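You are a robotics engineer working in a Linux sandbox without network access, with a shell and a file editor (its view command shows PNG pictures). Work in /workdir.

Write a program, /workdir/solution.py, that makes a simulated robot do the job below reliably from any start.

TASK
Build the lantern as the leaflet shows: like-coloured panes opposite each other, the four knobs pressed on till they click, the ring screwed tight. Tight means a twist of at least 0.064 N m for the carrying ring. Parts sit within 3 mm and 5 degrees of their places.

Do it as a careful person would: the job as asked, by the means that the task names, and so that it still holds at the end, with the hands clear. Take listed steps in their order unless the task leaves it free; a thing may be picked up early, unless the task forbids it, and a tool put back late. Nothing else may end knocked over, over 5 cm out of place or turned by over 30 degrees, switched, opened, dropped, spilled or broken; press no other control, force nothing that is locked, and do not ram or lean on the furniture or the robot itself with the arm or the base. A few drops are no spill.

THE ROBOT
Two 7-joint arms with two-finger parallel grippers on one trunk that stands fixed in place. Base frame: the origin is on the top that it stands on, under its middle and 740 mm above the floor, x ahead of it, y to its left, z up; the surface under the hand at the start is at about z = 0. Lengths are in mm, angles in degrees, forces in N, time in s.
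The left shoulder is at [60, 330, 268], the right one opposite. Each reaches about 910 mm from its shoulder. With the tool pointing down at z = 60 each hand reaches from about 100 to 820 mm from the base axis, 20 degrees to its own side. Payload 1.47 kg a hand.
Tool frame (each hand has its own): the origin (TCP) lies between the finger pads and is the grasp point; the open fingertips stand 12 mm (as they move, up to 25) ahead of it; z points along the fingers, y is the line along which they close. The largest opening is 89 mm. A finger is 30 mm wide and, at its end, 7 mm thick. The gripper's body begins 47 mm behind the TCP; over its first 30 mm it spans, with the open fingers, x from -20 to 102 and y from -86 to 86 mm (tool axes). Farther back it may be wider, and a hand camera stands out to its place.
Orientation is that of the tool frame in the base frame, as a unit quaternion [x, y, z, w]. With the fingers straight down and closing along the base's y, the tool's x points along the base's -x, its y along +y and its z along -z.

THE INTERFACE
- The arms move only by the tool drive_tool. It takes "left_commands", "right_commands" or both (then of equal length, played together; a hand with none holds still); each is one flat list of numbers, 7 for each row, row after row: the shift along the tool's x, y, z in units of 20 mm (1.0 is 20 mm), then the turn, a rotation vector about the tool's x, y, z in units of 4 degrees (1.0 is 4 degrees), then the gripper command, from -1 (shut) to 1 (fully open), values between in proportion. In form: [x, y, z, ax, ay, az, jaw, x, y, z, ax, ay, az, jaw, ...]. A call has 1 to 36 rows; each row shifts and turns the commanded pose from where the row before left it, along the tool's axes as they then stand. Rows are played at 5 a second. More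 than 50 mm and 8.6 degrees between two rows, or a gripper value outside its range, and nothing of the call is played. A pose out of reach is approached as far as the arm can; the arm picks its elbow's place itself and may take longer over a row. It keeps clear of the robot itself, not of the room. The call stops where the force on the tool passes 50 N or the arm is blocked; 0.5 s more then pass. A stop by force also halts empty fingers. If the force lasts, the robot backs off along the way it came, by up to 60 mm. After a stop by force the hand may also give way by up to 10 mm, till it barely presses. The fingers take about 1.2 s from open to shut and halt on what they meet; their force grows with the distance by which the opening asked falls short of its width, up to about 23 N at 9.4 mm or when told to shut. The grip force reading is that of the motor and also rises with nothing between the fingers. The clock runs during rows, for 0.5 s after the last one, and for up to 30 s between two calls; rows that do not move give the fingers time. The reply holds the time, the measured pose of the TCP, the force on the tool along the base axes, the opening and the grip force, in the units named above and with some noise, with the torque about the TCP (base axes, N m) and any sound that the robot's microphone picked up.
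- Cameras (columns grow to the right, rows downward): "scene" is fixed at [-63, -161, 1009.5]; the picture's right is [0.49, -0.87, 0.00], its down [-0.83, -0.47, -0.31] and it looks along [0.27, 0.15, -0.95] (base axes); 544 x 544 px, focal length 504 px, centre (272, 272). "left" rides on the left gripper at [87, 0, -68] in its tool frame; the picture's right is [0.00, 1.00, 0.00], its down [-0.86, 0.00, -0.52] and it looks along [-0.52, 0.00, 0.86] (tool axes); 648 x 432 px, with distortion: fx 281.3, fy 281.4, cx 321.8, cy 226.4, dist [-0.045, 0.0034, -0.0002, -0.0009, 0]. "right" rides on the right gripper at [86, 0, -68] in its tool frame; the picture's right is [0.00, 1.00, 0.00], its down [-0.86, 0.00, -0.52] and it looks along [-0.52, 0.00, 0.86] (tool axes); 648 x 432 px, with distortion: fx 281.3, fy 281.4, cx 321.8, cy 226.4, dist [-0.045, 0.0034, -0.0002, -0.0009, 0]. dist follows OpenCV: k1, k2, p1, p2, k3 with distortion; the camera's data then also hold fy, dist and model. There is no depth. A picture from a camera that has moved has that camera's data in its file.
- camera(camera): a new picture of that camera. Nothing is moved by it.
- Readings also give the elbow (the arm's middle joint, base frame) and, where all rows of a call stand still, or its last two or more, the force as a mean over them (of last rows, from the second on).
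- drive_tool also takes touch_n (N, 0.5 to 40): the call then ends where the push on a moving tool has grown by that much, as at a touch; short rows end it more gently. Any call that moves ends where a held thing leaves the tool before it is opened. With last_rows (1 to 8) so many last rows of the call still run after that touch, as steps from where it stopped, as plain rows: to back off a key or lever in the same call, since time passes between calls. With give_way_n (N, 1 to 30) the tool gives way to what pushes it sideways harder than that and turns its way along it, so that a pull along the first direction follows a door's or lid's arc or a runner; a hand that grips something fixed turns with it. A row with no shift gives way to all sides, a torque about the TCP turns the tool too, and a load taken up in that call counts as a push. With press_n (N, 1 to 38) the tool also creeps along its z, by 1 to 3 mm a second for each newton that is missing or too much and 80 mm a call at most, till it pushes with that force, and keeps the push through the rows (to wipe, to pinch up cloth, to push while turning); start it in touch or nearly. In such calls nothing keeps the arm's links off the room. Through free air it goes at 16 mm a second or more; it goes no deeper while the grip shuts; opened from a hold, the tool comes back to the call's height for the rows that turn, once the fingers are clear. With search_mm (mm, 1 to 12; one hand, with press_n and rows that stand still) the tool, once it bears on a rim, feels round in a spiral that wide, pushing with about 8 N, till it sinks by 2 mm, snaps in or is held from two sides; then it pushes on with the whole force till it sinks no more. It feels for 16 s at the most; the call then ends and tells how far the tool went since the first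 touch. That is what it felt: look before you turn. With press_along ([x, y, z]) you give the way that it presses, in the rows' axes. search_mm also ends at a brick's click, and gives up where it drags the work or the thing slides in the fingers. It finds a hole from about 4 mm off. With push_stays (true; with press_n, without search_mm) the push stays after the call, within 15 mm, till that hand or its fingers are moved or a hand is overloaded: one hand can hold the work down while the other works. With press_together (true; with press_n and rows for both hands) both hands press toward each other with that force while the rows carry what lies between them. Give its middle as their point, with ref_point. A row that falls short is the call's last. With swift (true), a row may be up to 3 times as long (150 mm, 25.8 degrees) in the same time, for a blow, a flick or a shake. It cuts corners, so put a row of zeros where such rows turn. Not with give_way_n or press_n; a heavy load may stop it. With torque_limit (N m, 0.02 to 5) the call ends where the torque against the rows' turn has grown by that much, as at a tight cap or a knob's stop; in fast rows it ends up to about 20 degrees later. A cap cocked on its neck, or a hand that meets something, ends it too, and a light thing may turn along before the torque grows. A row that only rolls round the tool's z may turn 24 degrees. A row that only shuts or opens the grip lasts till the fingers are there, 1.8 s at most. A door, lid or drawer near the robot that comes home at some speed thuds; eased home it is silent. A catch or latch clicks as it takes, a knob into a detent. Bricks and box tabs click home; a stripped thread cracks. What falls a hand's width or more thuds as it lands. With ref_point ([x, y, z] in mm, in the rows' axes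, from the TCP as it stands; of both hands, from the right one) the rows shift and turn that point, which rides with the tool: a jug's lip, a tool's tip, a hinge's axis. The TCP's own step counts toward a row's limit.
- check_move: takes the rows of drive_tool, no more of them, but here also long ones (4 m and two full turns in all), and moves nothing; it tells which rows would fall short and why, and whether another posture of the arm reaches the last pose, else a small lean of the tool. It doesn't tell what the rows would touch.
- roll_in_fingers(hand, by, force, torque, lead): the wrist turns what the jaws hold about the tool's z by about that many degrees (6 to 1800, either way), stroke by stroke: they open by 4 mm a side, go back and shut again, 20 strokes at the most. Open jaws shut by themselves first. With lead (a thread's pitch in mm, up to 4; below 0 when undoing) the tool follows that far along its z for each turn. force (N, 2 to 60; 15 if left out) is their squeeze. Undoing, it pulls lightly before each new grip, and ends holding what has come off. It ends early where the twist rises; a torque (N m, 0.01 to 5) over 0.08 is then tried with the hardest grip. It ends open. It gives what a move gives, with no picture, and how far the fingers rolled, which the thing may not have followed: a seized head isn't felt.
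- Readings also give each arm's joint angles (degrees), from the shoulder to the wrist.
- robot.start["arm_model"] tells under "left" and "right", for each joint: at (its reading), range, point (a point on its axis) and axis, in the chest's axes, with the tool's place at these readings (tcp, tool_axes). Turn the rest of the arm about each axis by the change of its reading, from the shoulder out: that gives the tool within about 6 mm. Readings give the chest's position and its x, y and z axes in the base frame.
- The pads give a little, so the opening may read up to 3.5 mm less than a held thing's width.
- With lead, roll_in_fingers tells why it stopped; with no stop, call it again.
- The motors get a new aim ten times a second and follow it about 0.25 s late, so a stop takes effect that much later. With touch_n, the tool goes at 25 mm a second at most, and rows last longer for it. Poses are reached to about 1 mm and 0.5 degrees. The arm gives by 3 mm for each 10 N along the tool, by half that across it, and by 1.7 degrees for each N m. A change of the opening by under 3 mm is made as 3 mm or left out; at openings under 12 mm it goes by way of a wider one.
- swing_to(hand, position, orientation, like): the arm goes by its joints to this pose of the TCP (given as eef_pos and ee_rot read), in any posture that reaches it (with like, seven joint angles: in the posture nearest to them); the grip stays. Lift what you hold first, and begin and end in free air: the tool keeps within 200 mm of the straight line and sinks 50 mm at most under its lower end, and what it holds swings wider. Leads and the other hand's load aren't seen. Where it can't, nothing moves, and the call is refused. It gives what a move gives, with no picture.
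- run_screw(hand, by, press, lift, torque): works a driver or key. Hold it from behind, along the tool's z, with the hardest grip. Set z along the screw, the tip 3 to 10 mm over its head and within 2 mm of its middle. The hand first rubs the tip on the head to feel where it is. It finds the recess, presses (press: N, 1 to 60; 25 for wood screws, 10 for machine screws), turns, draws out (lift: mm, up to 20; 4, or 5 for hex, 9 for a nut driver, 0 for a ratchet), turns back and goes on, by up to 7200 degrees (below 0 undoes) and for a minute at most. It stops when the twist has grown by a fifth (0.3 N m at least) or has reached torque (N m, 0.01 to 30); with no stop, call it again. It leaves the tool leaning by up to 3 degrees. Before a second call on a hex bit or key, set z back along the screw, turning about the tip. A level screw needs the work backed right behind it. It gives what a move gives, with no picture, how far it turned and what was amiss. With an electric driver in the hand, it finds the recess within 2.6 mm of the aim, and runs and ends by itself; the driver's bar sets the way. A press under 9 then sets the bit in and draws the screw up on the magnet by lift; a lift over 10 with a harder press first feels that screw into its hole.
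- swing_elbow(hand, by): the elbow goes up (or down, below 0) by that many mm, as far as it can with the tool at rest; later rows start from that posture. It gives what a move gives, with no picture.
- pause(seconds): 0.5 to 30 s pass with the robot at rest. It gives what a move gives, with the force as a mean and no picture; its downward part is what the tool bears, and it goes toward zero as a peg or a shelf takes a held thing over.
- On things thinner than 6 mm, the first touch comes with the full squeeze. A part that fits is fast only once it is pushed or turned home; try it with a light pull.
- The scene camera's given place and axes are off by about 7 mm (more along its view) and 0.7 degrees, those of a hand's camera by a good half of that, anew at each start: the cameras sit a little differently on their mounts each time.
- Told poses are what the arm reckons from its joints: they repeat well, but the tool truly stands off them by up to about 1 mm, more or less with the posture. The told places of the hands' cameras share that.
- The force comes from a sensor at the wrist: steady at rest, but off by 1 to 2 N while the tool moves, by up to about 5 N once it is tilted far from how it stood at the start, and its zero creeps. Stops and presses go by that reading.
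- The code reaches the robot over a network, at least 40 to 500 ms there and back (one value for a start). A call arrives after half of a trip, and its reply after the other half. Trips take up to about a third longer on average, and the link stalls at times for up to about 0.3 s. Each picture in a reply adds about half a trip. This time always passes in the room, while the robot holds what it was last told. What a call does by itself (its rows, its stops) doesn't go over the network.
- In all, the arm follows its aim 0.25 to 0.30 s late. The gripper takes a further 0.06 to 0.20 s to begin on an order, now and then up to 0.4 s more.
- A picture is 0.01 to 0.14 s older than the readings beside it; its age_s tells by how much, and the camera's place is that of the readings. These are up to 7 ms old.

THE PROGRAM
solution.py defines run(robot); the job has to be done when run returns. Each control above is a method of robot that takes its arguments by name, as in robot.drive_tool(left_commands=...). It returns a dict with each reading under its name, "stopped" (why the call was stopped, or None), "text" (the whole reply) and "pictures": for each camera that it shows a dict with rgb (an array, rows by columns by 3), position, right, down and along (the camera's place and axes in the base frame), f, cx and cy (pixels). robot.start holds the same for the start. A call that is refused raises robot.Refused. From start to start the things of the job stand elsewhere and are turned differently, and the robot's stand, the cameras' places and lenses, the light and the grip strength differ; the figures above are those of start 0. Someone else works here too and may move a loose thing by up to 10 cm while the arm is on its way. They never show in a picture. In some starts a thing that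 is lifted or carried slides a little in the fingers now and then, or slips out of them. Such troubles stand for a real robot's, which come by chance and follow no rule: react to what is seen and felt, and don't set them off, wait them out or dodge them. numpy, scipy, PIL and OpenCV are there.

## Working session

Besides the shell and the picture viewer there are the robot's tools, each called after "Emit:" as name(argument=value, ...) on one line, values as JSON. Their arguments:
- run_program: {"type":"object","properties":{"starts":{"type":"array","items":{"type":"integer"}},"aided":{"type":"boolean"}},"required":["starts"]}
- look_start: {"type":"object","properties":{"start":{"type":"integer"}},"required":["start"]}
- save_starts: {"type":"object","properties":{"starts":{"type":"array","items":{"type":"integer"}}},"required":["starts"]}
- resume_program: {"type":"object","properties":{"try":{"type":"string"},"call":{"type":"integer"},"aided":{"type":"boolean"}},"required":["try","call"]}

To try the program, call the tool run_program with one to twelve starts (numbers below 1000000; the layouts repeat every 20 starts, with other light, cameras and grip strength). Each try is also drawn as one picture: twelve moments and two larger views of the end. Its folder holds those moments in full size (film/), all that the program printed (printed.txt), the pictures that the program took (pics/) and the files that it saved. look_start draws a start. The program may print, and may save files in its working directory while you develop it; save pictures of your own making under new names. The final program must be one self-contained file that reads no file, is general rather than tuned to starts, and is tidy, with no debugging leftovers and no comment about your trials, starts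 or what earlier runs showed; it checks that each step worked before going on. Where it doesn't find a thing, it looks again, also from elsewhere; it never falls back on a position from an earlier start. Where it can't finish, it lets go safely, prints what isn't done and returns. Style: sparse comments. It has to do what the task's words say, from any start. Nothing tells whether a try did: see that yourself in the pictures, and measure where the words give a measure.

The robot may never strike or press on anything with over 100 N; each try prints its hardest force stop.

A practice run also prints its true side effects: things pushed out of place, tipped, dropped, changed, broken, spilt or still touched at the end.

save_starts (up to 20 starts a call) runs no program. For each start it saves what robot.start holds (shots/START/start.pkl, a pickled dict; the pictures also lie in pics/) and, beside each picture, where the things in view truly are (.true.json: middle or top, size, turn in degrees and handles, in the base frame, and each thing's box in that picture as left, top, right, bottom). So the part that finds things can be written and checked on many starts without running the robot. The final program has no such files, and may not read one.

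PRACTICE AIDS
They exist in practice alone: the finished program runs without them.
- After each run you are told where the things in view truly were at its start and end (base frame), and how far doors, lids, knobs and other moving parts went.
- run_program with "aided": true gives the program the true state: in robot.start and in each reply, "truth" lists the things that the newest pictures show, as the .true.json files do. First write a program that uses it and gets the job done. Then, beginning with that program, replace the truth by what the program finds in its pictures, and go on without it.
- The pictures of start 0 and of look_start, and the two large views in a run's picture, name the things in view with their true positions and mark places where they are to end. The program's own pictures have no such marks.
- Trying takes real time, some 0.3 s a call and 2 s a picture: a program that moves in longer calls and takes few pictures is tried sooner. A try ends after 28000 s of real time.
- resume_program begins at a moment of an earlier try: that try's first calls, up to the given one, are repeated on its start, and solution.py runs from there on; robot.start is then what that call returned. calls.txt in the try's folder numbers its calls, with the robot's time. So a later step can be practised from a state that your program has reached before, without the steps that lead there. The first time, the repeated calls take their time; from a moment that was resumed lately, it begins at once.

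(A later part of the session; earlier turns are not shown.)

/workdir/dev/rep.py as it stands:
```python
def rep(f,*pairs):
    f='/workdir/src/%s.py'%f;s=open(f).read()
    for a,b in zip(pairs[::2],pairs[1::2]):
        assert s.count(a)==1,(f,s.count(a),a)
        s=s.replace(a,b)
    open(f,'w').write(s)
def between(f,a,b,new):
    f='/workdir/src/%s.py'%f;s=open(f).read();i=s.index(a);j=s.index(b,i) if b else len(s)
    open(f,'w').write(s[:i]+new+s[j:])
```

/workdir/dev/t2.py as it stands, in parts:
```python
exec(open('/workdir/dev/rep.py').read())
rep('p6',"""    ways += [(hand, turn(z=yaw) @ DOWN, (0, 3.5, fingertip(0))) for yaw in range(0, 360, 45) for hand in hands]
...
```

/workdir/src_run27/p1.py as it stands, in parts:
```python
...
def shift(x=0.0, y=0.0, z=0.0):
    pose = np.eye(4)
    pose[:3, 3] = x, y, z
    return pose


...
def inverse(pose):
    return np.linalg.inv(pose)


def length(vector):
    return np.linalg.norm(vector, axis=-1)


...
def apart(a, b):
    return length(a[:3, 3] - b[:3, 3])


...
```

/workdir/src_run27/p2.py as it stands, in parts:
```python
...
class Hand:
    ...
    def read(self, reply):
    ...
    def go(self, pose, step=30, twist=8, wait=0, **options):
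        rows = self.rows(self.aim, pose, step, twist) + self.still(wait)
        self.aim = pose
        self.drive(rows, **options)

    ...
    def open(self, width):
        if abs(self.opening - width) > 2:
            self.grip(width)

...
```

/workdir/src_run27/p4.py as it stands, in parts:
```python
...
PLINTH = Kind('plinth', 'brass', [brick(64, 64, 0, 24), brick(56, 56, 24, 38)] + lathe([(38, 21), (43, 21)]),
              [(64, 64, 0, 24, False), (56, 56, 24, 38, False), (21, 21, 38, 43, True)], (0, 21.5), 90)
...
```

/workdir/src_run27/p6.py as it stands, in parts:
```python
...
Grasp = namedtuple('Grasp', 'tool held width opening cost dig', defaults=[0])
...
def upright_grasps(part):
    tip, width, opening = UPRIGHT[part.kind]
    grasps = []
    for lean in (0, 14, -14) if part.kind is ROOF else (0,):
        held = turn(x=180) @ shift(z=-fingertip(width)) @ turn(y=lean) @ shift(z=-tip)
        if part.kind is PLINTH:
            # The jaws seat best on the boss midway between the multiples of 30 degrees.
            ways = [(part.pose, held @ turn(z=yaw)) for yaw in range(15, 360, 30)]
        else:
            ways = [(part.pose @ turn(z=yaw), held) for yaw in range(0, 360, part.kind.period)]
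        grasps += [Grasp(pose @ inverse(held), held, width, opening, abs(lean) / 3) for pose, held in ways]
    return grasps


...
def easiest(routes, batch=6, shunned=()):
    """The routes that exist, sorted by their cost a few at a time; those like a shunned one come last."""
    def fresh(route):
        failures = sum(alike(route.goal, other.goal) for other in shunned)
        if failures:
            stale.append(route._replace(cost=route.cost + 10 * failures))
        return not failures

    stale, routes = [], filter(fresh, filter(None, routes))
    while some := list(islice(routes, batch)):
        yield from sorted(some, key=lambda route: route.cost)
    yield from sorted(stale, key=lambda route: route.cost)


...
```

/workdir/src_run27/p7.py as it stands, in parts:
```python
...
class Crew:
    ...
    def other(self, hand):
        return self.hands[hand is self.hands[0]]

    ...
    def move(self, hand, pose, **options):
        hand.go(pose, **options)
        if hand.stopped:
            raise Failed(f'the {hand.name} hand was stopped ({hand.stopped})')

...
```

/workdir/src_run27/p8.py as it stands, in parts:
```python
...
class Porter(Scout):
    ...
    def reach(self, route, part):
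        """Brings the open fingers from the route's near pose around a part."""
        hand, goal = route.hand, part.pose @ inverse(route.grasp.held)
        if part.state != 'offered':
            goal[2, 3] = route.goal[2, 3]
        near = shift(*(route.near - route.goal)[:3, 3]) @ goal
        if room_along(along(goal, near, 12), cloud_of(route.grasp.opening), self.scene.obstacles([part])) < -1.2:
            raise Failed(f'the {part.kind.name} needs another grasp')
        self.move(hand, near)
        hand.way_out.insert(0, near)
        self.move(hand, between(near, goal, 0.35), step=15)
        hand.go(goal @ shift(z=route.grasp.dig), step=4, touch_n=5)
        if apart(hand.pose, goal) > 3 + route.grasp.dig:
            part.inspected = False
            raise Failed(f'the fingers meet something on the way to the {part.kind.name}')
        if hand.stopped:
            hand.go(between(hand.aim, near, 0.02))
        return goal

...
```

```bash
cd /workdir; for s in 140 162; do grep -B7 -A1 "meet something" runs/027_start$s/log.txt | cut -c1-170; echo; done; grep -h FAILED runs/027_start1{40,43,45,48,55,59,61,62,66,69,77}/log.txt | sort | uniq -c
```

```text
  926.7 l [ 172.1 -271.4   75.1] e [ 0.8  0.  -0.2] F [-0.3  0.1  0.5] Tz 0.02 op 38.3 
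  pic 080_grab_knob
  sight knob (144.2 -290.1 7.3 | yaw -163.3 tilt 87.0 dir 107) fill 0.78 con 1.57
  loose knob at [ 140.5 -277.7    8. ] tilt 87 dir 107 TRUE d [-2.5 -1.7 -0. ] tilt 87 yaw -167.0
  928.9 l [ 167.3 -271.9   75.7] e [-0.4 -0.5  0.4] F [0.  0.2 0.5] Tz 0.01 op 38.3 
  930.8 l [ 159.6 -273.2   60.4] e [-0.1  0.   0.5] F [-0.2  0.1  0.4] Tz 0.01 op 38.3 
  932.2 l [ 155.9 -273.9   53.5] e [11.1  2.7 22.3] F [-0.3  0.1  0.8] Tz 0.01 op 38.3 {'touch_n': 5} left hand out of reach, approached as far as the arm can: row 3 (row
FAILED the fingers meet something on the way to the knob
STEP fetch knob @932
--
  987.1 l [ 164.1 -264.7   75.7] e [ 0.6 -0.2 -0.2] F [-0.2  0.1  0.1] Tz 0.02 op 38.3 
  pic 082_grab_knob
  sight knob (143.2 -291.1 7.3 | yaw -170.2 tilt 87.0 dir 100) fill 0.80 con 1.55
  loose knob at [ 141.  -278.3    8. ] tilt 87 dir 100 TRUE d [-2.  -2.3  0. ] tilt 87 yaw -167.0
  988.7 l [ 160.4 -265.    76.4] e [-0.2  0.3  0.5] F [-0.2  0.1  0.3] Tz 0.02 op 38.3 
  990.0 l [ 153.5 -270.4   60.6] e [-0.5 -0.2  0.2] F [-0.2  0.2  0.3] Tz 0.03 op 38.3 
  991.7 l [ 149.3 -273.1   50.8] e [ 7.6  6.1 19.1] F [-0.2 -0.1  0.1] Tz 0.01 op 38.3 {'touch_n': 5} left hand out of reach, approached as far as the arm can: row 4 (row
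FAILED the fingers meet something on the way to the knob
STEP fetch knob @992

  verify [ 0.3  0.5 -0. ] tilt 0.0 matched 0.90
STEP fetch pane @433
 route left cost 0.7 (323.2 -164.6 96.8 | yaw -179.3 tilt 180.0 dir 72) [  62.   16.   -0.   88.   -0.   76. -117.]
  437.0 l [ 323.8 -167.2  151.8] e [ 0.6 -2.6  0. ] F [-0.2 -0.4  0. ] Tz 0.0 op 22.9 
  437.9 l [ 323.7 -167.2  151.5] e [ 0.5 -2.6 -0.3] F [-0.2 -0.2 -0.1] Tz 0.0 op 22.9 
  438.9 l [ 323.7 -167.3  132.9] e [ 0.5 -2.7  0.4] F [-0.2 -0.2  0. ] Tz 0.0 op 22.9 
  441.3 l [ 324.1 -167.4   96.2] e [ 0.9 -2.8 -0.6] F [-0.2 -0.2  0. ] Tz 0.0 op 22.9 {'touch_n': 5}
FAILED the fingers meet something on the way to the pane
STEP fetch pane @441

      2 FAILED the burner is no longer where it was
      2 FAILED the fingers meet something on the way to the knob
      1 FAILED the fingers meet something on the way to the pane
      2 FAILED the fingers missed the knob
      8 FAILED the knob is no longer where it was
      1 FAILED the knob needs another grasp
      7 FAILED the knob slipped
      2 FAILED the plinth slipped
      1 FAILED the post slipped
      1 FAILED the ring does not go into its seat
      2 FAILED the ring slipped
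```

```bash
cd /workdir; sed -n 1,95p src/p3.py; cat dev/dbg.py
```

```text
# ---------------------------------------------------------------- pictures

class Lens:
    """Corrections to the told place of a hand's camera."""

    def __init__(self):
        self.fix = np.zeros(6)
        self.offsets = []
        self.felt = np.array([-0.38, -0.25, 4.1])


def ramp(value, low, high):
    return np.clip((value - low) / (high - low), 0, 1)


class View:
    """One picture of a hand's camera."""

    def __init__(self, picture, lens, tcp, opening):
        self.rgb = picture['rgb']
        self.focal = np.array([picture['f'], picture.get('fy', picture['f'])], float)
        self.centre = np.array([picture['cx'], picture['cy']], float)
        self.dist = np.array(picture.get('dist', np.zeros(5)), float)
        told = shift(*picture['position'])
        axes = np.array([picture['right'], picture['down'], picture['along']]).T
        told[:3, :3] = Rotation.from_matrix(axes).as_matrix()
        self.told = told @ inverse(CAMERA)
        self.lens, self.opening = lens, opening
        lens.offsets.append(self.told[:3, 3] - tcp)
        self.classify()
        self.place()

    @property
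    def image(self):
        return cv2.GaussianBlur(self.rgb.astype(np.float32), (0, 0), 0.6)

    def map(self, material):
        return self.maps[material] / np.float32(64)

    def place(self, fix=None):
        fix = self.lens.fix if fix is None else fix
        self.tool = shift(*-np.median(self.lens.offsets, 0)) @ self.told
        pose = nudged(self.tool @ shift(*CAMERA[:3, 3]), fix)
        self.origin, self.axes = pose[:3, 3], pose[:3, :3] @ CAMERA[:3, :3]
        return self

    def classify(self):
        """Maps of the materials, with the felt's colour as the white balance."""
        image = self.image
        levels = np.log(image + 4)
        tone = np.dstack([levels[..., 0] - levels[..., 1], levels[..., 2] - levels[..., 1], levels[..., 1]])
        green = (tone[..., 0] < -0.22) & (tone[..., 1] > -0.45) & (tone[..., 2] > 3.2)
        if green.mean() > 0.08:
            self.lens.felt = np.median(tone[green], 0)
        red, blue, light = np.moveaxis(tone - self.lens.felt, 2, 0)
        ground = green | (np.abs(red - 0.58) < 0.05) & (np.abs(blue - 0.05) < 0.05)
        if ground.mean() > 0.03:
            light = light - np.median(light[ground])
        felt, copper = ramp(red, 0.3, 0.16), ramp(red, 0.75, 0.9)
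        grey = ramp(blue, 0.1, 0.2) * ramp(image[..., 1], 225, 190)
        gold = 0.6 * np.clip((0.63 - red - blue) / 0.21, -1, 1.3) + 0.4 * np.clip(light / 0.8, -0.3, 2)
        gold = np.maximum(gold, ramp(image[..., 1], 190, 225)) * (1 - felt) * (1 - copper) * (1 - grey)
        maps = {'felt': 2 * felt - 1, 'dark': 2 * ramp(light, -0.35, -0.75) - 1, 'red': red,
                'white': 2 * ramp(np.abs(red - 0.38) + np.abs(blue - 0.26), 0.2, 0.1) * ramp(light, 0.1, 0.4) - 1,
                'green': 2 * ramp(blue + 0.3 * red, -0.06, -0.2) * ramp(red, 0.45, 0.3) - 1,
                'gold': gold * ramp(light, -0.9, -0.3), 'copper': (2 * copper - 1) * ramp(light, -1.6, -1.0)}
        for outline in cv2.findContours((maps['copper'] > 0.3).astype(np.uint8), cv2.RETR_EXTERNAL, cv2.CHAIN_APPROX_SIMPLE)[0]:
            cv2.drawContours(maps['copper'], [outline], -1, 1, cv2.FILLED)
        maps['brass'] = 2 * ramp(maps['gold'], 0.2, 0.7) - 1
        self.maps = {name: (64 * values).round().clip(-127, 127).astype(np.int8) for name, values in maps.items()}

    def project(self, points):
        seen = (points - self.origin) @ self.axes
        plane = seen[..., :2] / seen[..., 2:].clip(1)
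        x, y = plane[..., :1], plane[..., 1:]
        r = (x * x + y * y).clip(0, 4)
        k1, k2, p1, p2, k3 = self.dist
        skew = np.concatenate([2 * p1 * x * y + p2 * (r + 2 * x * x), p1 * (r + 2 * y * y) + 2 * p2 * x * y], -1)
        return (plane * (1 + r * (k1 + r * (k2 + r * k3))) + skew) * self.focal + self.centre

    def rays(self, pixels):
        plane = ((np.asarray(pixels, float) - self.centre) / self.focal).reshape(-1, 1, 2)
        plane = cv2.undistortPoints(plane, np.eye(3), self.dist).reshape(-1, 2)
        return np.c_[plane, np.ones(len(plane))] @ self.axes.T

    def on_level(self, pixels, z):
        rays = self.rays(pixels)
        return self.origin + rays * (z - self.origin[2]) / rays[:, 2:].clip(None, -1e-3)

    def inside(self, pixels, margin=4):
        return ((pixels > margin) & (pixels < np.array(self.rgb.shape[1::-1]) - margin - 1)).all(-1)

    def sample(self, image, pixels):
        pixels = np.atleast_3d(pixels if pixels.ndim == 3 else pixels[None]).clip(-9, 9999).astype(np.float32)
        return cv2.remap(image, pixels, None, cv2.INTER_LINEAR)
import pickle, time
np.set_printoptions(suppress=True,linewidth=170,precision=1)
LOG=open('log.txt','w');NPIC=[0];SCENE=[None]
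def log(*a): print(*a,file=LOG,flush=True)
def ps(p): return '(%.1f %.1f %.1f | yaw %.1f tilt %.1f dir %.0f)'%(*p[:3,3],heading(p[:3,0]),tilt(p),heading(p[:3,2]))
def note(h,o):
    r=h.reply;ex=[l.split('; the commanded pose')[0].replace('the force on the tool changed by as much as was asked','touch') for l in r['text'].split('\n') if not l.startswith(('left_','right_','chest','time','left joints','right joints'))]
    log('  %5.1f'%r['time'],h.name[0],h.pose[:3,3],'e',h.pose[:3,3]-h.aim[:3,3],'F',h.force,'Tz',h.torque[2],'op',h.opening,{k:v for k,v in o.items() if k!='press_along'} or '',*ex)
def keep(h,r,v,tag):
    NPIC[0]+=1;n='%03d_%s'%(NPIC[0],tag);r=dict(r);r['state']={k:x for k,x in h.reply.items() if k not in('pictures','text','truth')}
    r['fix']=h.lens.fix.copy();r['felt']=h.lens.felt.copy();r['held']=h.held;S=SCENE[0];r['scene']=dict(tray=S.tray,leaflet=S.leaflet,parts=[(p.kind.name,p.pose,p.state,p.leaning,p.red) for p in S.parts]);r['offset']=np.median(h.lens.offsets,0);v.truth=r.get('truth');v.name=n
    pickle.dump(r,open(n+'.pkl','wb'));log('  pic',n)
def tlog(vs,p):
    vs=vs if isinstance(vs,list) else [vs];k={'ring':'carrying'}.get(p.kind.name,p.kind.name)
    T=[t for v in vs for t in (getattr(v,'truth',None) or []) if k in t['name']];s='  %s %s%s at %s tilt %.0f dir %.0f'%(p.state,p.kind.name,' LEAN'*bool(p.leaning),p.middle,tilt(p.pose),heading(p.pose[:3,2]))
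    if T:
        t=min(T,key=lambda t:length(p.middle-t['centre']));s+=' TRUE d %s tilt %s yaw %s'%(p.middle-t['centre'],t.get('tilt'),t['yaw'])
    log(s)
```

```bash
cd /workdir; cat > /tmp/ed.py <<'EOF'
exec(open('dev/rep.py').read())
rep('p8', """        self.move(hand, between(near, goal, 0.35), step=15)
        hand.go(goal @ shift(z=route.grasp.dig), step=4, touch_n=5)
        if apart(hand.pose, goal) > 3 + route.grasp.dig:
""", """        self.move(hand, between(near, goal, 0.35), step=15)
        lag = (hand.aim - hand.pose)[:3, 3]
        fix = shift(*0.8 * lag * (length(lag) > 1.2))
        if length(lag) > 1.2:
            self.move(hand, fix @ hand.aim)
        hand.go(fix @ goal @ shift(z=route.grasp.dig), step=4, touch_n=5)
        if apart(hand.pose, goal) > (3 if hand.stopped else 4) + route.grasp.dig:
""")
rep('p6', """        grasps += [Grasp(pose @ inverse(held), held, width, opening, abs(lean) / 3) for pose, held in ways]
""", """        dig = min(4, 1 + 2 * part.misses) * (part.kind is PLINTH)
        grasps += [Grasp(pose @ inverse(held), held, width, opening, abs(lean) / 3, dig) for pose, held in ways]
""", """        yield from sorted(some, key=lambda route: route.cost)
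    yield from sorted(stale""", """        yield from sorted(some, key=lambda route: route.cost + sum(route.hand is other.hand for other in shunned) / 2)
    yield from sorted(stale""")
EOF
python3 /tmp/ed.py; for s in 143 148 155 161 162 169 177; do echo "== $s"; grep -B12 "no longer where" runs/027_start$s/log.txt | grep -v "^  *[0-9.]* [lr] \[" | cut -c1-150; done
```

```text
== 143
  pic 087_view
  ident knob [287.7 219.4  20. ] .6 tilt 87.0 dir -0) lean False 331/343 fill 0.98 con 1.73
  loose knob at [287.7 219.4  20. ] tilt 87 dir -0 TRUE d [ 0.7 -0.6  0. ] tilt 92 yaw 78.0
STEP fetch knob @949
 route left cost 5.1 (294.7 219.4 39.2 | yaw -0.4 tilt 180.0 dir 180) [ 25. -44.  -0. 145.   0.  79.  25.]
  pic 088_grab_knob
  sight knob (228.1 243.6 19.3 | yaw 124.9 tilt 87.0 dir 35) fill 0.00 con 0.00
FAILED the knob is no longer where it was
== 148
STEP plan @84
SITE (279.1 -62.6 12.0 | yaw 1.3 tilt 0.0 dir -48) plinth (221.2 -78.0 11.9 | yaw 35.5 tilt 0.3 dir -146)
STEP tidy plinth @84
TIDY knob [ 255.8 -210.5   20. ]
 route left cost 0.6 (248.4 -210.5 101.5 | yaw -0.0 tilt 172.0 dir -0) [74. 19. -0. 98. -9. 60. 78.]
  pic 023_view
 route left cost 2.9 (260.9 -215.6 101.5 | yaw 135.0 tilt 172.0 dir 135) [  61.   30.   10.   81.   -2.   77. -154.]
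  pic 024_view
FAILED the knob is no longer where it was
--
  pic 085_view
 route left cost 1.5 (188.1 52.0 101.5 | yaw 90.0 tilt 172.0 dir 90) [ 54. -28.  11. 136.   2.  79. 153.]
  pic 086_view
  ident knob [132.  110.4  10.5]  tilt 134.0 dir 131) lean False -0/-0 fill 0.00 con 0.00
FAILED the knob is no longer where it was
== 155
  pic 075_view
  ident knob [ 202.8 -264.9   20. ] 9 tilt 87.0 dir -14) lean False 331/333 fill 0.99 con 1.78
  loose knob at [ 202.8 -264.9   20. ] tilt 87 dir -14 TRUE d [ 0.8 -0.9  0. ] tilt 87 yaw 88.0
 route left cost 10.3 (196.9 -263.4 41.3 | yaw -14.1 tilt 166.0 dir 166) [71. 39.  1. 53. 11. 95. 58.]
  pic 076_grab_knob
  sight knob (139.8 -239.6 19.3 | yaw 108.2 tilt 87.0 dir 18) fill 0.00 con 0.00
FAILED the knob is no longer where it was
--
  pic 096_view
  ident knob [ 174.7 -353.6   20. ]  tilt 87.0 dir -165) lean False 234/234 fill 0.94 con 1.26
  loose knob at [ 174.7 -353.6   20. ] tilt 87 dir -165 TRUE d [ 1.7 -1.6  0. ] tilt 87 yaw -60.0
 route right cost 13.8 (174.9 -353.6 43.9 | yaw 15.1 tilt 152.0 dir -165) [  2. -50.   0. 146.  -6. 111. -14.]
  pic 097_grab_knob
  sight knob (182.0 -352.7 19.3 | yaw -82.1 tilt 87.0 dir -172) fill 0.06 con 0.81
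FAILED the knob is no longer where it was
--
  pic 101_view
  ident knob [ 173.9 -353.5   20. ]  tilt 87.0 dir -164) lean False 226/228 fill 0.90 con 1.27
  loose knob at [ 173.9 -353.5   20. ] tilt 87 dir -164 TRUE d [ 0.9 -1.5  0. ] tilt 87 yaw -60.0
 route right cost 16.9 (174.1 -353.6 43.9 | yaw -6.0 tilt 152.0 dir 174) [ -9. -48.   0. 146.  -1. 111.  -3.]
  pic 102_grab_knob
  sight knob (184.4 -359.0 19.3 | yaw -112.6 tilt 87.0 dir 157) fill 0.34 con 0.94
FAILED the knob is no longer where it was
== 161
 route left cost 1.2 (305.0 19.8 101.5 | yaw -90.0 tilt 172.0 dir -90) [ 50. -16.  -0. 141.   7.  49. -45.]
  pic 027_view
  ident knob [302.9  13.9  20. ] .0 tilt 87.0 dir 97) lean False 320/323 fill 0.97 con 1.80
  loose knob at [302.9  13.9  20. ] tilt 87 dir 97 TRUE d [-0.1 -0.1  0. ] tilt 87 yaw -160.0
 route left cost 5.0 (301.5 24.8 39.2 | yaw 97.0 tilt 180.0 dir -83) [ 52. -14.   0. 135.  -0.  59. 149.]
  pic 028_grab_knob
  sight knob (343.2 -44.6 19.3 | yaw -137.8 tilt 87.0 dir 132) fill 0.00 con 0.00
FAILED the knob is no longer where it was
== 162
  pic 027_plinth_down
  sight plinth (258.8 118.0 11.7 | yaw 89.8 tilt 0.3 dir -10) matched 0.91
STEP tidy burner @146
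STEP fetch burner @146
 route right cost 0.2 (344.2 27.0 109.5 | yaw 45.0 tilt 172.0 dir 45) [ 52.  -6.   0. 131.  -1.  46.   8.]
  pic 028_view
 route right cost 1.2 (344.2 37.4 109.5 | yaw -45.0 tilt 172.0 dir -45) [ 56.   2.   0. 120.  -9.  59. 105.]
  pic 029_view
  ident burner [293.4  75.1  18.5] 7 tilt 76.0 dir -94) lean True -0/-0 fill 0.00 con 0.07
FAILED the burner is no longer where it was
== 169
 route right cost 0.5 (226.7 137.0 101.5 | yaw 180.0 tilt 172.0 dir 180) [  67.    9.    0.  111.    8.   63. -117.]
  pic 029_view
 route right cost 1.9 (214.3 131.8 101.5 | yaw 45.0 tilt 172.0 dir 45) [ 73.   1.   0. 124.  -5.  48.  31.]
  pic 030_view
FAILED the knob is no longer where it was
== 177
STEP tidy burner @237
STEP fetch burner @237
 route left cost 0.3 (370.1 72.6 109.5 | yaw 90.0 tilt 172.0 dir 90) [ 43.  -6.   0. 129.  -7.  63. 136.]
  pic 031_view
 route left cost 1.7 (365.0 85.1 109.5 | yaw -45.0 tilt 172.0 dir -45) [ 38. -18.  -0. 144.   1.  47.  -7.]
  pic 032_view
  ident burner [338.7  -2.7  18.5] 6 tilt 76.0 dir -35) lean True -0/-0 fill 0.00 con 0.00
FAILED the burner is no longer where it was
```

```bash
cd /workdir; sed -n 95,333p src/p3.py; sed -n 215,335p src/p6.py
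```

```text
        return cv2.remap(image, pixels, None, cv2.INTER_LINEAR)

    def shows(self, points, boxes):
        """Which of the points lie in the picture and behind neither the fingers nor a box."""
        shown = self.inside(self.project(points), 8) & ((points - self.origin) @ self.axes[:, 2] > 30)
        for box in list(boxes) + self.fingers():
            shown &= ~box.hides(self.origin, points - self.origin, 0, 0.97)
        return shown

    def fingers(self):
        return gripper_boxes(self.tool, self.opening)[:6]

    def hidden(self, boxes, margin):
        """Which pixels show one of the boxes."""
        rows, columns = self.rgb.shape[:2]
        rays = self.rays(grid(np.arange(0.5, rows, 2), np.arange(0.5, columns, 2))[:, ::-1])
        rays /= length(rays)[:, None]
        mask = np.zeros(len(rays), np.uint8)
        for box in boxes:
            towards = box.pose[:3, 3] - self.origin
            near = (rays @ towards) ** 2 > towards @ towards - length(box.half + margin) ** 2
            mask[near] |= box.hides(self.origin, rays[near], margin)
        return cv2.resize(mask.reshape(-1, (columns + 1) // 2), (columns, rows), interpolation=cv2.INTER_NEAREST) > 0


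# ---------------------------------------------------------------- fitting edges

def line(a, b, step=1.5, gap=0.0):
    """Points on an edge: each row holds a place and the edge's direction."""
    a, b = np.array(a, float), np.array(b, float)
    way = (b - a) / length(b - a)
    places = a + span(gap, length(b - a) - gap, step)[:, None] * way
    return np.c_[places, np.tile(way, (len(places), 1))]


def rectangle(x, y, z, step, gap=1.5):
    corners = [(x[0], y[0], z), (x[1], y[0], z), (x[1], y[1], z), (x[0], y[1], z)]
    return np.vstack([line(a, b, step, gap) for a, b in zip(corners, corners[1:] + corners[:1])])


def upright(edges, y):
    """Level edges stood up in the plane at y."""
    return placed(shift(y=y) @ turn(x=90), edges)


def rim(radius, z, count, x=0.0, y=0.0):
    around = circle(1, 0, count)
    return np.c_[around * radius + (x, y, z), np.cross(UP, around)]


def placed(pose, edges):
    return np.c_[moved(pose, edges[:, :3]), edges[:, 3:] @ pose[:3, :3].T]


def finger_edges(opening):
    end, edges = fingertip(opening), []
    for side in (1, -1):
        inner, outer = side * (opening / 2 + 0.12), side * (opening / 2 + 6.97)
        edges += [line((15.07, inner + 2.9 * side, end - 1.73), (15.07, outer - side, end - 1.73), 0.6),
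                  line((16, outer, end - 4), (16, outer, end - 11)),
                  line((11, inner, end - 1.41), (-10, inner, end - 1.41), 2.4),
                  line((-14.71, inner, end - 6), (-14.71, inner, end - 30), 2.7)]
    return np.vstack(edges)


def normals(view, edges):
    pixels = view.project(edges[:, :3])
    way = view.project(edges[:, :3] + 0.2 * edges[:, 3:]) - pixels
    return pixels, way[:, ::-1] * (1, -1) / (length(way)[:, None] + 1e-9)


def find_edges(view, edges, reach):
    """The strongest step within reach of each edge point: its pixel, normal and weight."""
    pixels, across = normals(view, edges)
    steps = np.arange(-reach - 1, reach + 1.01, 0.5)
    profile = view.sample(view.image, pixels[:, None] + steps[None, :, None] * across[:, None])
    slope, steps = length(profile[:, 2:] - profile[:, :-2]), steps[1:-1]
    best = np.argmax((slope * np.exp(-0.5 * (steps / reach) ** 2))[:, 1:-1], 1) + 1
    a, b, c = (slope[np.arange(len(best)), best + k] for k in (-1, 0, 1))
    offset = steps[best] + 0.5 * np.clip(0.5 * (a - c) / np.minimum(a - 2 * b + c, -1e-3), -1, 1)
    good = view.inside(pixels, reach + 2) & (b > 5) & (b >= a) & (b >= c)
    return pixels + offset[:, None] * across, across, good * np.minimum(1, b / 15)


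def fit_edges(views, model, guess, spread, reaches=(5, 3, 2, 2)):
    """Fits model(parameters, view) to the pictures; also gives the share of its edges that is matched."""
    values, prior = np.array(guess, float), 1 / np.array(spread, float) ** 2
    for reach in reaches:
        found = [find_edges(view, model(values, view), reach) for view in views]
        trust = np.concatenate([weight for _, _, weight in found])

        def errors(trial):
            places = [view.project(model(trial, view)[:, :3]) for view in views]
            return np.concatenate([((at - seen) * across).sum(1) for at, (seen, across, _) in zip(places, found)])

        error = errors(values)
        slopes = np.array([errors(values + step) - error for step in np.eye(len(values)) * 0.01]) / 0.01
        change = np.zeros(len(values))
        for _ in range(6):
            weighted = slopes * trust / (1 + ((error + change @ slopes) * 4 / reach) ** 2)
            change = -np.linalg.solve(weighted @ slopes.T + np.diag(prior), weighted @ error + (values - guess) * prior)
        values = values + change
    return values, np.mean((np.abs(errors(values)) < 0.8) & (trust > 0.3))


def fit_pose(views, edges, pose, spread, reaches=(5, 3, 2, 2)):
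    step, matched = fit_edges(views, lambda step, view: placed(nudged(pose, step), edges), np.zeros(6), spread, reaches)
    return nudged(pose, step), matched


def edge_strength(view, edges, offsets, width, most):
    """For each offset, how strong the picture's steps are under the shifted edges."""
    image, across, strength = view.image, normals(view, edges)[1] * width, []
    for some in np.array_split(offsets, len(offsets) // 500 + 1):
        pixels = view.project(edges[None, :, :3] + some[:, None])
        slope = length(view.sample(image, pixels + across) - view.sample(image, pixels - across))
        strength.append((np.minimum(slope, most) * view.inside(pixels)).sum(1))
    return np.concatenate(strength)


def seek_pose(view, edges, pose, reach, spread, boxes=(), reaches=(4, 3, 2, 2)):
    """Fits the edges that the picture can show, after a search so far along each of the pose's axes."""
    edges = edges[view.shows(moved(pose, edges[:, :3]), boxes)]
    if len(edges) < 20:
        return pose, 0.0
    offsets = grid(*[span(-size, size, 0.6) for size in reach])
    pose = pose @ shift(*offsets[np.argmax(edge_strength(view, placed(pose, edges), offsets @ pose[:3, :3].T, 1, 40))])
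    return fit_pose([view], edges, pose, spread, reaches)


def seek_bowl(view, pose, reach, leans):
    """Fits the burner's rim and as much of its floor as shows through the rim, from several starting leans."""
    floor, fits = rim(14.85, 17, 70), []
    for x, y in leans:
        start = pose @ shift(z=28) @ turn(x, y) @ shift(z=-28)
        eye = moved(inverse(start), view.origin)
        crossing = floor[:, :2] + (eye[:2] - floor[:, :2]) * 15 / (eye[2] - 17)
        edges = np.vstack([rim(20.85, 32, 30), rim(19.35, 32, 30), floor[length(crossing) < 18]])
        fits.append(seek_pose(view, edges, start, reach, [2, 2, 2, 4, 4, 0.01], reaches=(3, 2, 1.5, 1.5)))
    return max(fits, key=lambda fit: fit[1])


PLINTH_HEIGHT = 38
PLINTH_EDGES = np.vstack([rectangle((-56.05, 56.05), (-56.05, 56.05), PLINTH_HEIGHT, 4)] + [
    rectangle((43 * i - 5.25, 43 * i + 5.25), (43 * j - 5.25, 43 * j + 5.25), PLINTH_HEIGHT, 1.5) for i, j in CORNERS])
ROOF_EDGES = np.vstack([rectangle((-56, 56), (-56, 56), 3, 4)] + [rim(3.9, 3, 14, 43 * i, 43 * j) for i, j in CORNERS])
POST_TOP_EDGES = np.vstack([rectangle((3.5 * i, 6.1 * i), (3.5 * j, 6.1 * j), 111.3, 0.7, 0.6) for i, j in CORNERS])
# Posts and panes are seen from their +x side.
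POST_EDGES = np.vstack([POST_TOP_EDGES] + [edge for y in (1, -1) for edge in (
    line((7, 7 * y, 40), (7, 7 * y, 75), 5), line((7, 2.6 * y, 108), (7, 6.4 * y, 108), 0.4),
    line((7, 7 * y, 108), (6.1, 6.1 * y, 111.3), 0.7, 0.5), line((7, 2 * y, 108), (6.1, 3.5 * y, 111.3), 0.7, 0.5))])
PANE_TOP_EDGES = np.vstack([line((-37, y, 93), (37, y, 93), 5) for y in (1.5, -1.5)]
                           + [line((x, -0.6, 93), (x, 0.6, 93), 0.15) for x in (39, -39)])

OVALS = np.vstack([rim(1, 0, 16)[np.arange(16) % 4 > 0] * np.tile((8.5, 11.3, 1), 2) + (20.67 * i, 46.5 + 27 * j, 0, 0, 0, 0)
                   for i, j in product((-1, 0, 1), repeat=2)])
PANE_FACE = upright(np.vstack([rectangle((-39, 39), (0, 93), 0, 4), rectangle((-31, 31), (6, 87), 0, 4), OVALS]), 1.4)
POST_FACE = np.vstack([line((-3.5, 4.6, 0.4), (3.5, 4.6, 0.4), 0.7)] + [edge for x in (1, -1) for edge in (
    line((7 * x, 7, 19), (7 * x, 7, 105), 5), line((2 * x, 7, 19), (2 * x, 7, 105), 7), line((0, 7, 16), (6.4 * x, 7, 16), 1),
    line((5 * x, 5, 3), (5 * x, 5, 13), 1), line((2.6 * x, 7, 108), (6.4 * x, 7, 108), 1), line((2.7 * x, 0, 114), (2.7 * x, 0, 119), 1))])


POST_MARKS = [np.vstack([line((x, y0 * side, z0), (x, y1 * side, z1), step) for side in (1, -1)]) for x, y0, y1, z0, z1, step in (
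    (4.6, 0.2, 3.5, 0.4, 0.4, 0.5), (5, 5, 5, 2, 11, 1), (7, 2.6, 6.4, 16, 16, 0.4), (7, 7, 7, 17, 26, 1), (5, 0.2, 1.2, 16, 16, 0.3))]


def seek_post(view, pose):
    """How a post has shifted, slid and swung in the fingers, from its head and its foot; and the share matched."""
    slid, matched = seek_pose(view, POST_EDGES, pose @ shift(z=-14), (0, 1.2, 20), (0.1, 0.5, 5, 0.3, 0.02, 0.1))
    poses = [slid @ shift(z=109) @ turn(y=swing) @ shift(z=-109) for swing in span(-13, 13, 0.1)]
    offsets = np.array([moved(swung, UP * 8) - moved(slid, UP * 8) for swung in poses])
    score = sum(np.log(edge_strength(view, placed(slid, marks), offsets, 1, 40) / len(marks) + 2) for marks in POST_MARKS)
    for face in (grid([5], span(-3, 3, 1), span(2.5, 10, 1)), grid([7], (-4.5, 4.5), span(19, 35, 1))):
        shades = np.log(view.sample(view.image, view.project(moved(slid, face) + offsets[:, None])) + 4)
        score -= 12 * minimum_filter1d(shades.std(1).mean(1), 13)
    ends = [(7, 0, 109), (5, 0, 8)]
    seen = view.project(moved(poses[np.argmax(score - 0.6 * np.log1p((length(offsets) / 2) ** 2) ** 0.5)], ends))

    unslid = slid @ shift(z=(inverse(slid) @ pose)[2, 3])

    def posed(step):
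        return unslid @ shift(step[0], 0, 80 + step[1]) @ turn(y=step[2]) @ shift(z=-80)

    # The picture leaves one freedom: of the motions that explain it, the smallest is taken.
    def misfit(step):
        error = view.project(moved(posed(step), ends)) - seen
        return 4 * np.sum(error[:, 1] ** 2) + step[0] ** 2 + 2 * np.log1p((step[1:] / 0.7) ** 2).sum()

    return posed(minimize(misfit, np.zeros(3), method='Powell').x), matched


def seek_pane(view, pose):
    """How a pane has shifted and slid in the fingers, from its corners and the joint in its frame."""
    offsets, image = grid(span(-5, 5, 0.25), [0], span(-32, 3, 0.5)), view.image
    score = -offsets[:, 0] ** 2 / 12 - np.minimum(offsets[:, 2] ** 2 / 3, 1)
    for x, z, weight in ((39, 0, 1.5), (39, 93, 1.5), (31, 93, 1), (-39, 93, 0.7)):
        pixels = view.project(moved(pose, offsets[:, None] + grid([x], span(-0.8, 0.8, 0.4), [z])))
        a, b, c = (view.sample(image, pixels + (0, row)).mean(1) for row in (-1.5, 0, 1.5))
        clarity = np.hypot(length(a - c), length(a - 2 * b + c)) * view.inside(pixels).all(1)
        score += weight * np.log1p(clarity.clip(0, 60) / 3)
    return pose @ shift(*offsets[np.argmax(score)])


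def calibrate_on_fingers(lens, views):
    """Finds where the camera sits on its mount from the fingers' outline."""
    offsets = grid(*[span(-12, 12, 1)] * 3)
    score = 0
    for view in views:
        edges = placed(view.place(np.zeros(6)).tool, finger_edges(view.opening))
        score = score + edge_strength(view, edges, -offsets @ view.tool[:3, :3].T, 2, 30)

    def model(fix, view):
        return placed(view.place(fix).tool, finger_edges(view.opening))

    fits = []
    for _ in range(4):
        best = offsets[np.argmax(score)]
        score[length(offsets - best) < 4] = 0
        fits.append(fit_edges(views, model, [*best, 0, 0, 0], [5] * 3 + [0.5] * 3, (4, 3, 2, 2)))
    lens.fix, matched = max(fits, key=lambda fit: fit[1])
    for view in views:
        view.place()
    return matched


def calibrate_on_plinth(lens, views, plinth):
    """Refines the camera's place and the plinth's pose together."""
    def model(values, view):
        view.place(values[6:])
        fingers = placed(view.tool, finger_edges(view.opening))
        return np.vstack([placed(nudged(plinth, values), PLINTH_EDGES), fingers])

    values, matched = fit_edges(views, model, [0] * 6 + list(lens.fix), [5, 5, 3, 1, 1, 3] + [3] * 3 + [1] * 3)
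    lens.fix = values[6:]
    for view in views:
        view.place()
    return nudged(plinth, values), matched


        rooms = np.clip([room_along([tool], cloud, boxes) for tool in tools], -30, 4)
        return np.sort(rooms)[12:].mean() - length(place - (320, 0, 0)) / 150 - length(way) / 80

    ways = [turn(z=heading(scene.tray[:3, 0]) + yaw)[:3, 0] * far for yaw in range(0, 360, 15) for far in (35, 70, 110)]
    ways = sorted(filter(possible, ways), key=freedom, reverse=True)[:16]
    return [way for way in ways if freedom(way) > freedom(np.zeros(3)) - 1]


def push_routes(scene, hands, part, least):
    """Routes that set shut fingers down behind a part; the grasp's pose is where they then push it to."""
    boxes, cloud = scene.obstacles([part]), cloud_of(0)
    ground = FELT * (moved(part.pose, part.kind.points)[:, 2].min() > FELT / 2)
    stances = product((90, -90, 70, -70, 110, -110, 0, 180), (0, 12, -12, 23, -23), (0, 14, -14, 28, -28), (0, 5, -5, 10, -10))
    stances = sorted(stances, key=lambda stance: abs(abs(stance[0]) - 90) / 3 + np.abs(stance[1:]) @ (0.4, 0.4, 1))
    for way, (yaw, lean, cant, aside) in product(pushes(scene, part), stances):
        tool = turn(z=yaw) @ turn(y=lean) @ turn(x=cant) @ DOWN
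        tips = moved(tool, grid(span(-15.5, 15.5, 2), (-7, 0, 7), [fingertip(0)]))
        offset = np.r_[(0, aside) - tips[:, :2].mean(0), (1.5 if part.kind is PANE else 2.5) - tips[:, 2].min()]
        meeting = ((np.abs(tips[:, 1] + offset[1]) < 0.3 * part.kind.half.max()) & (tips[:, 2] + offset[2] < 1.4 * part.kind.lying[1])).any()
        tool = flat(*part.middle[:2], ground, heading(way)) @ shift(*offset) @ tool
        if meeting and room_along([tool], cloud, boxes, least) >= least:
            behind = (shift(*way * -back / length(way)) @ tool for back in range(12, 200, 3))
            start = next(pose for pose in behind if room_along([pose], cloud, part.boxes()) > 5)
            end = shift(*way * (1 + 5 / length(way))) @ start
            for hand in hands if room_along(along(start, end, 12), cloud, boxes, least) >= least else ():
                route = plan_route(scene, hand, start, 0, 50, kind=KNOB, least=least)
                if route and follow(scene, hand, route.joints, through([route.top, route.near, start, end], 60)) is not None:
                    yield route._replace(grasp=Grasp(end, None, 0, 0, 0))


# How a part goes into its seat: how far above it the two first meet, from how far above the seat is looked at,
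# how far short the part may stop, the push that tells a touch, the opening that lets go, and where the seat is
# felt for, across the fingers and along their closing line. A post swings in the fingers with every touch.
Fit = namedtuple('Fit', 'entry hover slack touch release probes', defaults=[
    [(0, 0)] + [point[:2] for radius, count in ((2.3, 6), (4.4, 10))
                for point in sorted(circle(radius, 0, count), key=lambda point: abs(point[1]))]])
FITS = {BURNER: Fit(6, 40, 3.5, 5, 58), PANE: Fit(94, 128, 5.5, 6, 22),
        POST: Fit(16, 48, 7, 5, 32, [(0, 0), (-1.8, 0), (1.8, 0), (0, 1.8), (0, -1.8)]),
        ROOF: Fit(14, 110, 6, 7, 44), KNOB: Fit(10, 34, 3.5, 5, 28), RING: Fit(10, 34, 2.2, 5, 48)}


def seat_routes(scene, hand, kind, held, seat):
    for yaw in range(0, 360, kind.period if kind in (POST, PANE, ROOF) else 15):
        yield plan_route(scene, hand, seat @ turn(z=yaw) @ inverse(held), FITS[kind].release, FITS[kind].hover, (kind, held))


def press_routes(scene, hands, knob):
    """Routes that bring shut fingers onto a knob's tip: their side if the tool is level already, else their end."""
    tip = moved(knob.pose, UP * 26)
    ways = [(hand, hand.aim, (-15, 0, fingertip(0) - 12)) for hand in hands if hand.aim[2, 0] > 0.98]
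    # Under a push the arm gives way outward; the finger's width is laid that way.
    ways += [(hand, turn(z=heading(tip - hand.base) + yaw) @ DOWN, (0, 3.5, fingertip(0)))
             for yaw in (0, 180, 30, 210, -30, 150, 90, 270) for hand in sorted(hands, key=lambda hand: length(tip - hand.base))]
    for hand, tool, contact in ways:
        goal = shift(*(tip - moved(tool, contact))) @ tool
        route = plan_route(scene, hand, goal, 0, 16, without=[knob])
        yield route and route._replace(grasp=Grasp(goal, inverse(goal) @ knob.pose, 0, 0, 0))


def vantages(scene, hands, place, distance, load=()):
    """Routes to poses from which a camera looks at a place."""
    for farther, lean in ((0, 8), (30, 20), (70, 31), (130, 8), (130, 20), (200, 14), (200, 31)):
        for yaw, hand in product(range(0, 360, 45), hands):
            tool = flat(*place, yaw) @ turn(y=lean) @ DOWN
            tool = tool @ shift(*-moved(CAMERA, (0, 0, distance + farther)))
            eye = moved(tool, CAMERA[:3, 3])
            if not any(box.hides(eye, place + UP * 8 - eye, 0, 0.85) for box in scene.things()):
                route = plan_route(scene, hand, tool, 89, 0, least=10)
                yield route and route._replace(cost=route.cost + farther / 10)


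def offer_routes(scene, giver, taker, grasp, site):
    """Routes on which a hand holds its load out, beside the site, for a grasp that is given in the load's frame."""
    kind, own = giver.part.kind, inverse(giver.held)
    level = np.eye(4)
    level[:3, :3] = Rotation.align_vectors((0, -giver.side, 0), own[:3, 2] - grasp.tool[:3, 2])[0].as_matrix()

    def cost(pose):
        axes, (x, y, z) = pose[:3, :3] @ (own + grasp.tool)[:3, 2], moved(pose, kind.middle)
        return 3 * axes[2] - axes[0] + z / 100 + abs(y) / 200 - min(160, length((x, y) - site[:2, 3])) / 50

    poses = [flat(x, y, z, yaw) @ turn(y=spin) @ level @ shift(*-kind.middle)
             for x, y, z, yaw, spin in product((320, 420), (-140, 0, 140), (230, 310), (0, -25, 25), range(0, 360, 30))]
    for pose in sorted(poses, key=cost)[:150]:
        route = plan_route(scene, giver, pose @ own, giver.opening, 70, (kind, giver.held), kind=kind, least=10)
        joints = route and follow(scene, giver, route.joints, through([route.top, route.near, route.goal], 60))
        if joints is not None:
            there, later = copy(giver), copy(scene)
            there.pose, there.joints, there.part = route.goal, joints, Part(kind, pose, state='offered')
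            later.hands, later.parts = [there, taker], scene.parts + [there.part]
            for other in pick_routes(later, [taker], there.part, [grasp._replace(tool=pose @ grasp.tool)], 2):
                yield route._replace(cost=route.cost + other.cost + cost(pose), grasp=grasp)


def rest_routes(scene, later, takers, hand, opening):
    """Routes that lay a hand's load down where each of the takers could later pick it up for fitting."""
    kind, pose = hand.part.kind, hand.part.pose
    slope, height = (0, kind.half[2]) if hand.part.upright else kind.lying
    places = grid(span(170, 510, 20), span(-420, 420, 20), [25])
    free = np.min([box.distance(places) for box in scene.things() + later.things()], 0)
    costs = np.minimum(free, 110) / -40 + length(places - hand.pose[:3, 3]) / 400 + np.abs(places[:, 1]) / 300
    costs += [1.5 * (scene.level(place) == 0) + 99 * (abs(scene.from_edge(place)) < 32) for place in places]
    points, room = cloud_of(opening, kind, hand.held)
    costs += 99 * (free < 42)
    while costs.min() < 50:
        place = places[np.argmin(costs)]
        costs[length(places - place) < 35] = 99
        for direction in range(0, 360, 45):
            laid = Part(kind, kind.pose((*place[:2], scene.level(place) + height), direction, slope))
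            if not all(any(pick_routes(later, [taker], laid, islice(fitting_grasps(laid), 4), 1.1)) for taker in takers):
                continue
            for share in (1, 0.6, 0):
                tool = turn(z=direction) @ turn(y=share * (slope - tilt(pose))) @ turn(z=-heading(pose[:3, 2])) @ pose @ inverse(hand.held)
                tool[:3, 3] += laid.middle - moved(tool @ hand.held, kind.middle)
                tool = raised(tool, scene.level(place) + 1 - (moved(tool, points)[:, 2] - room).min())
                if moved(tool @ hand.held, kind.points)[:, 2].min() < scene.level(place) + 7:
                    route = plan_route(scene, hand, tool, opening, 45, (kind, hand.held))
                    yield route and route._replace(cost=route.cost + 5 * (1 - share))
```

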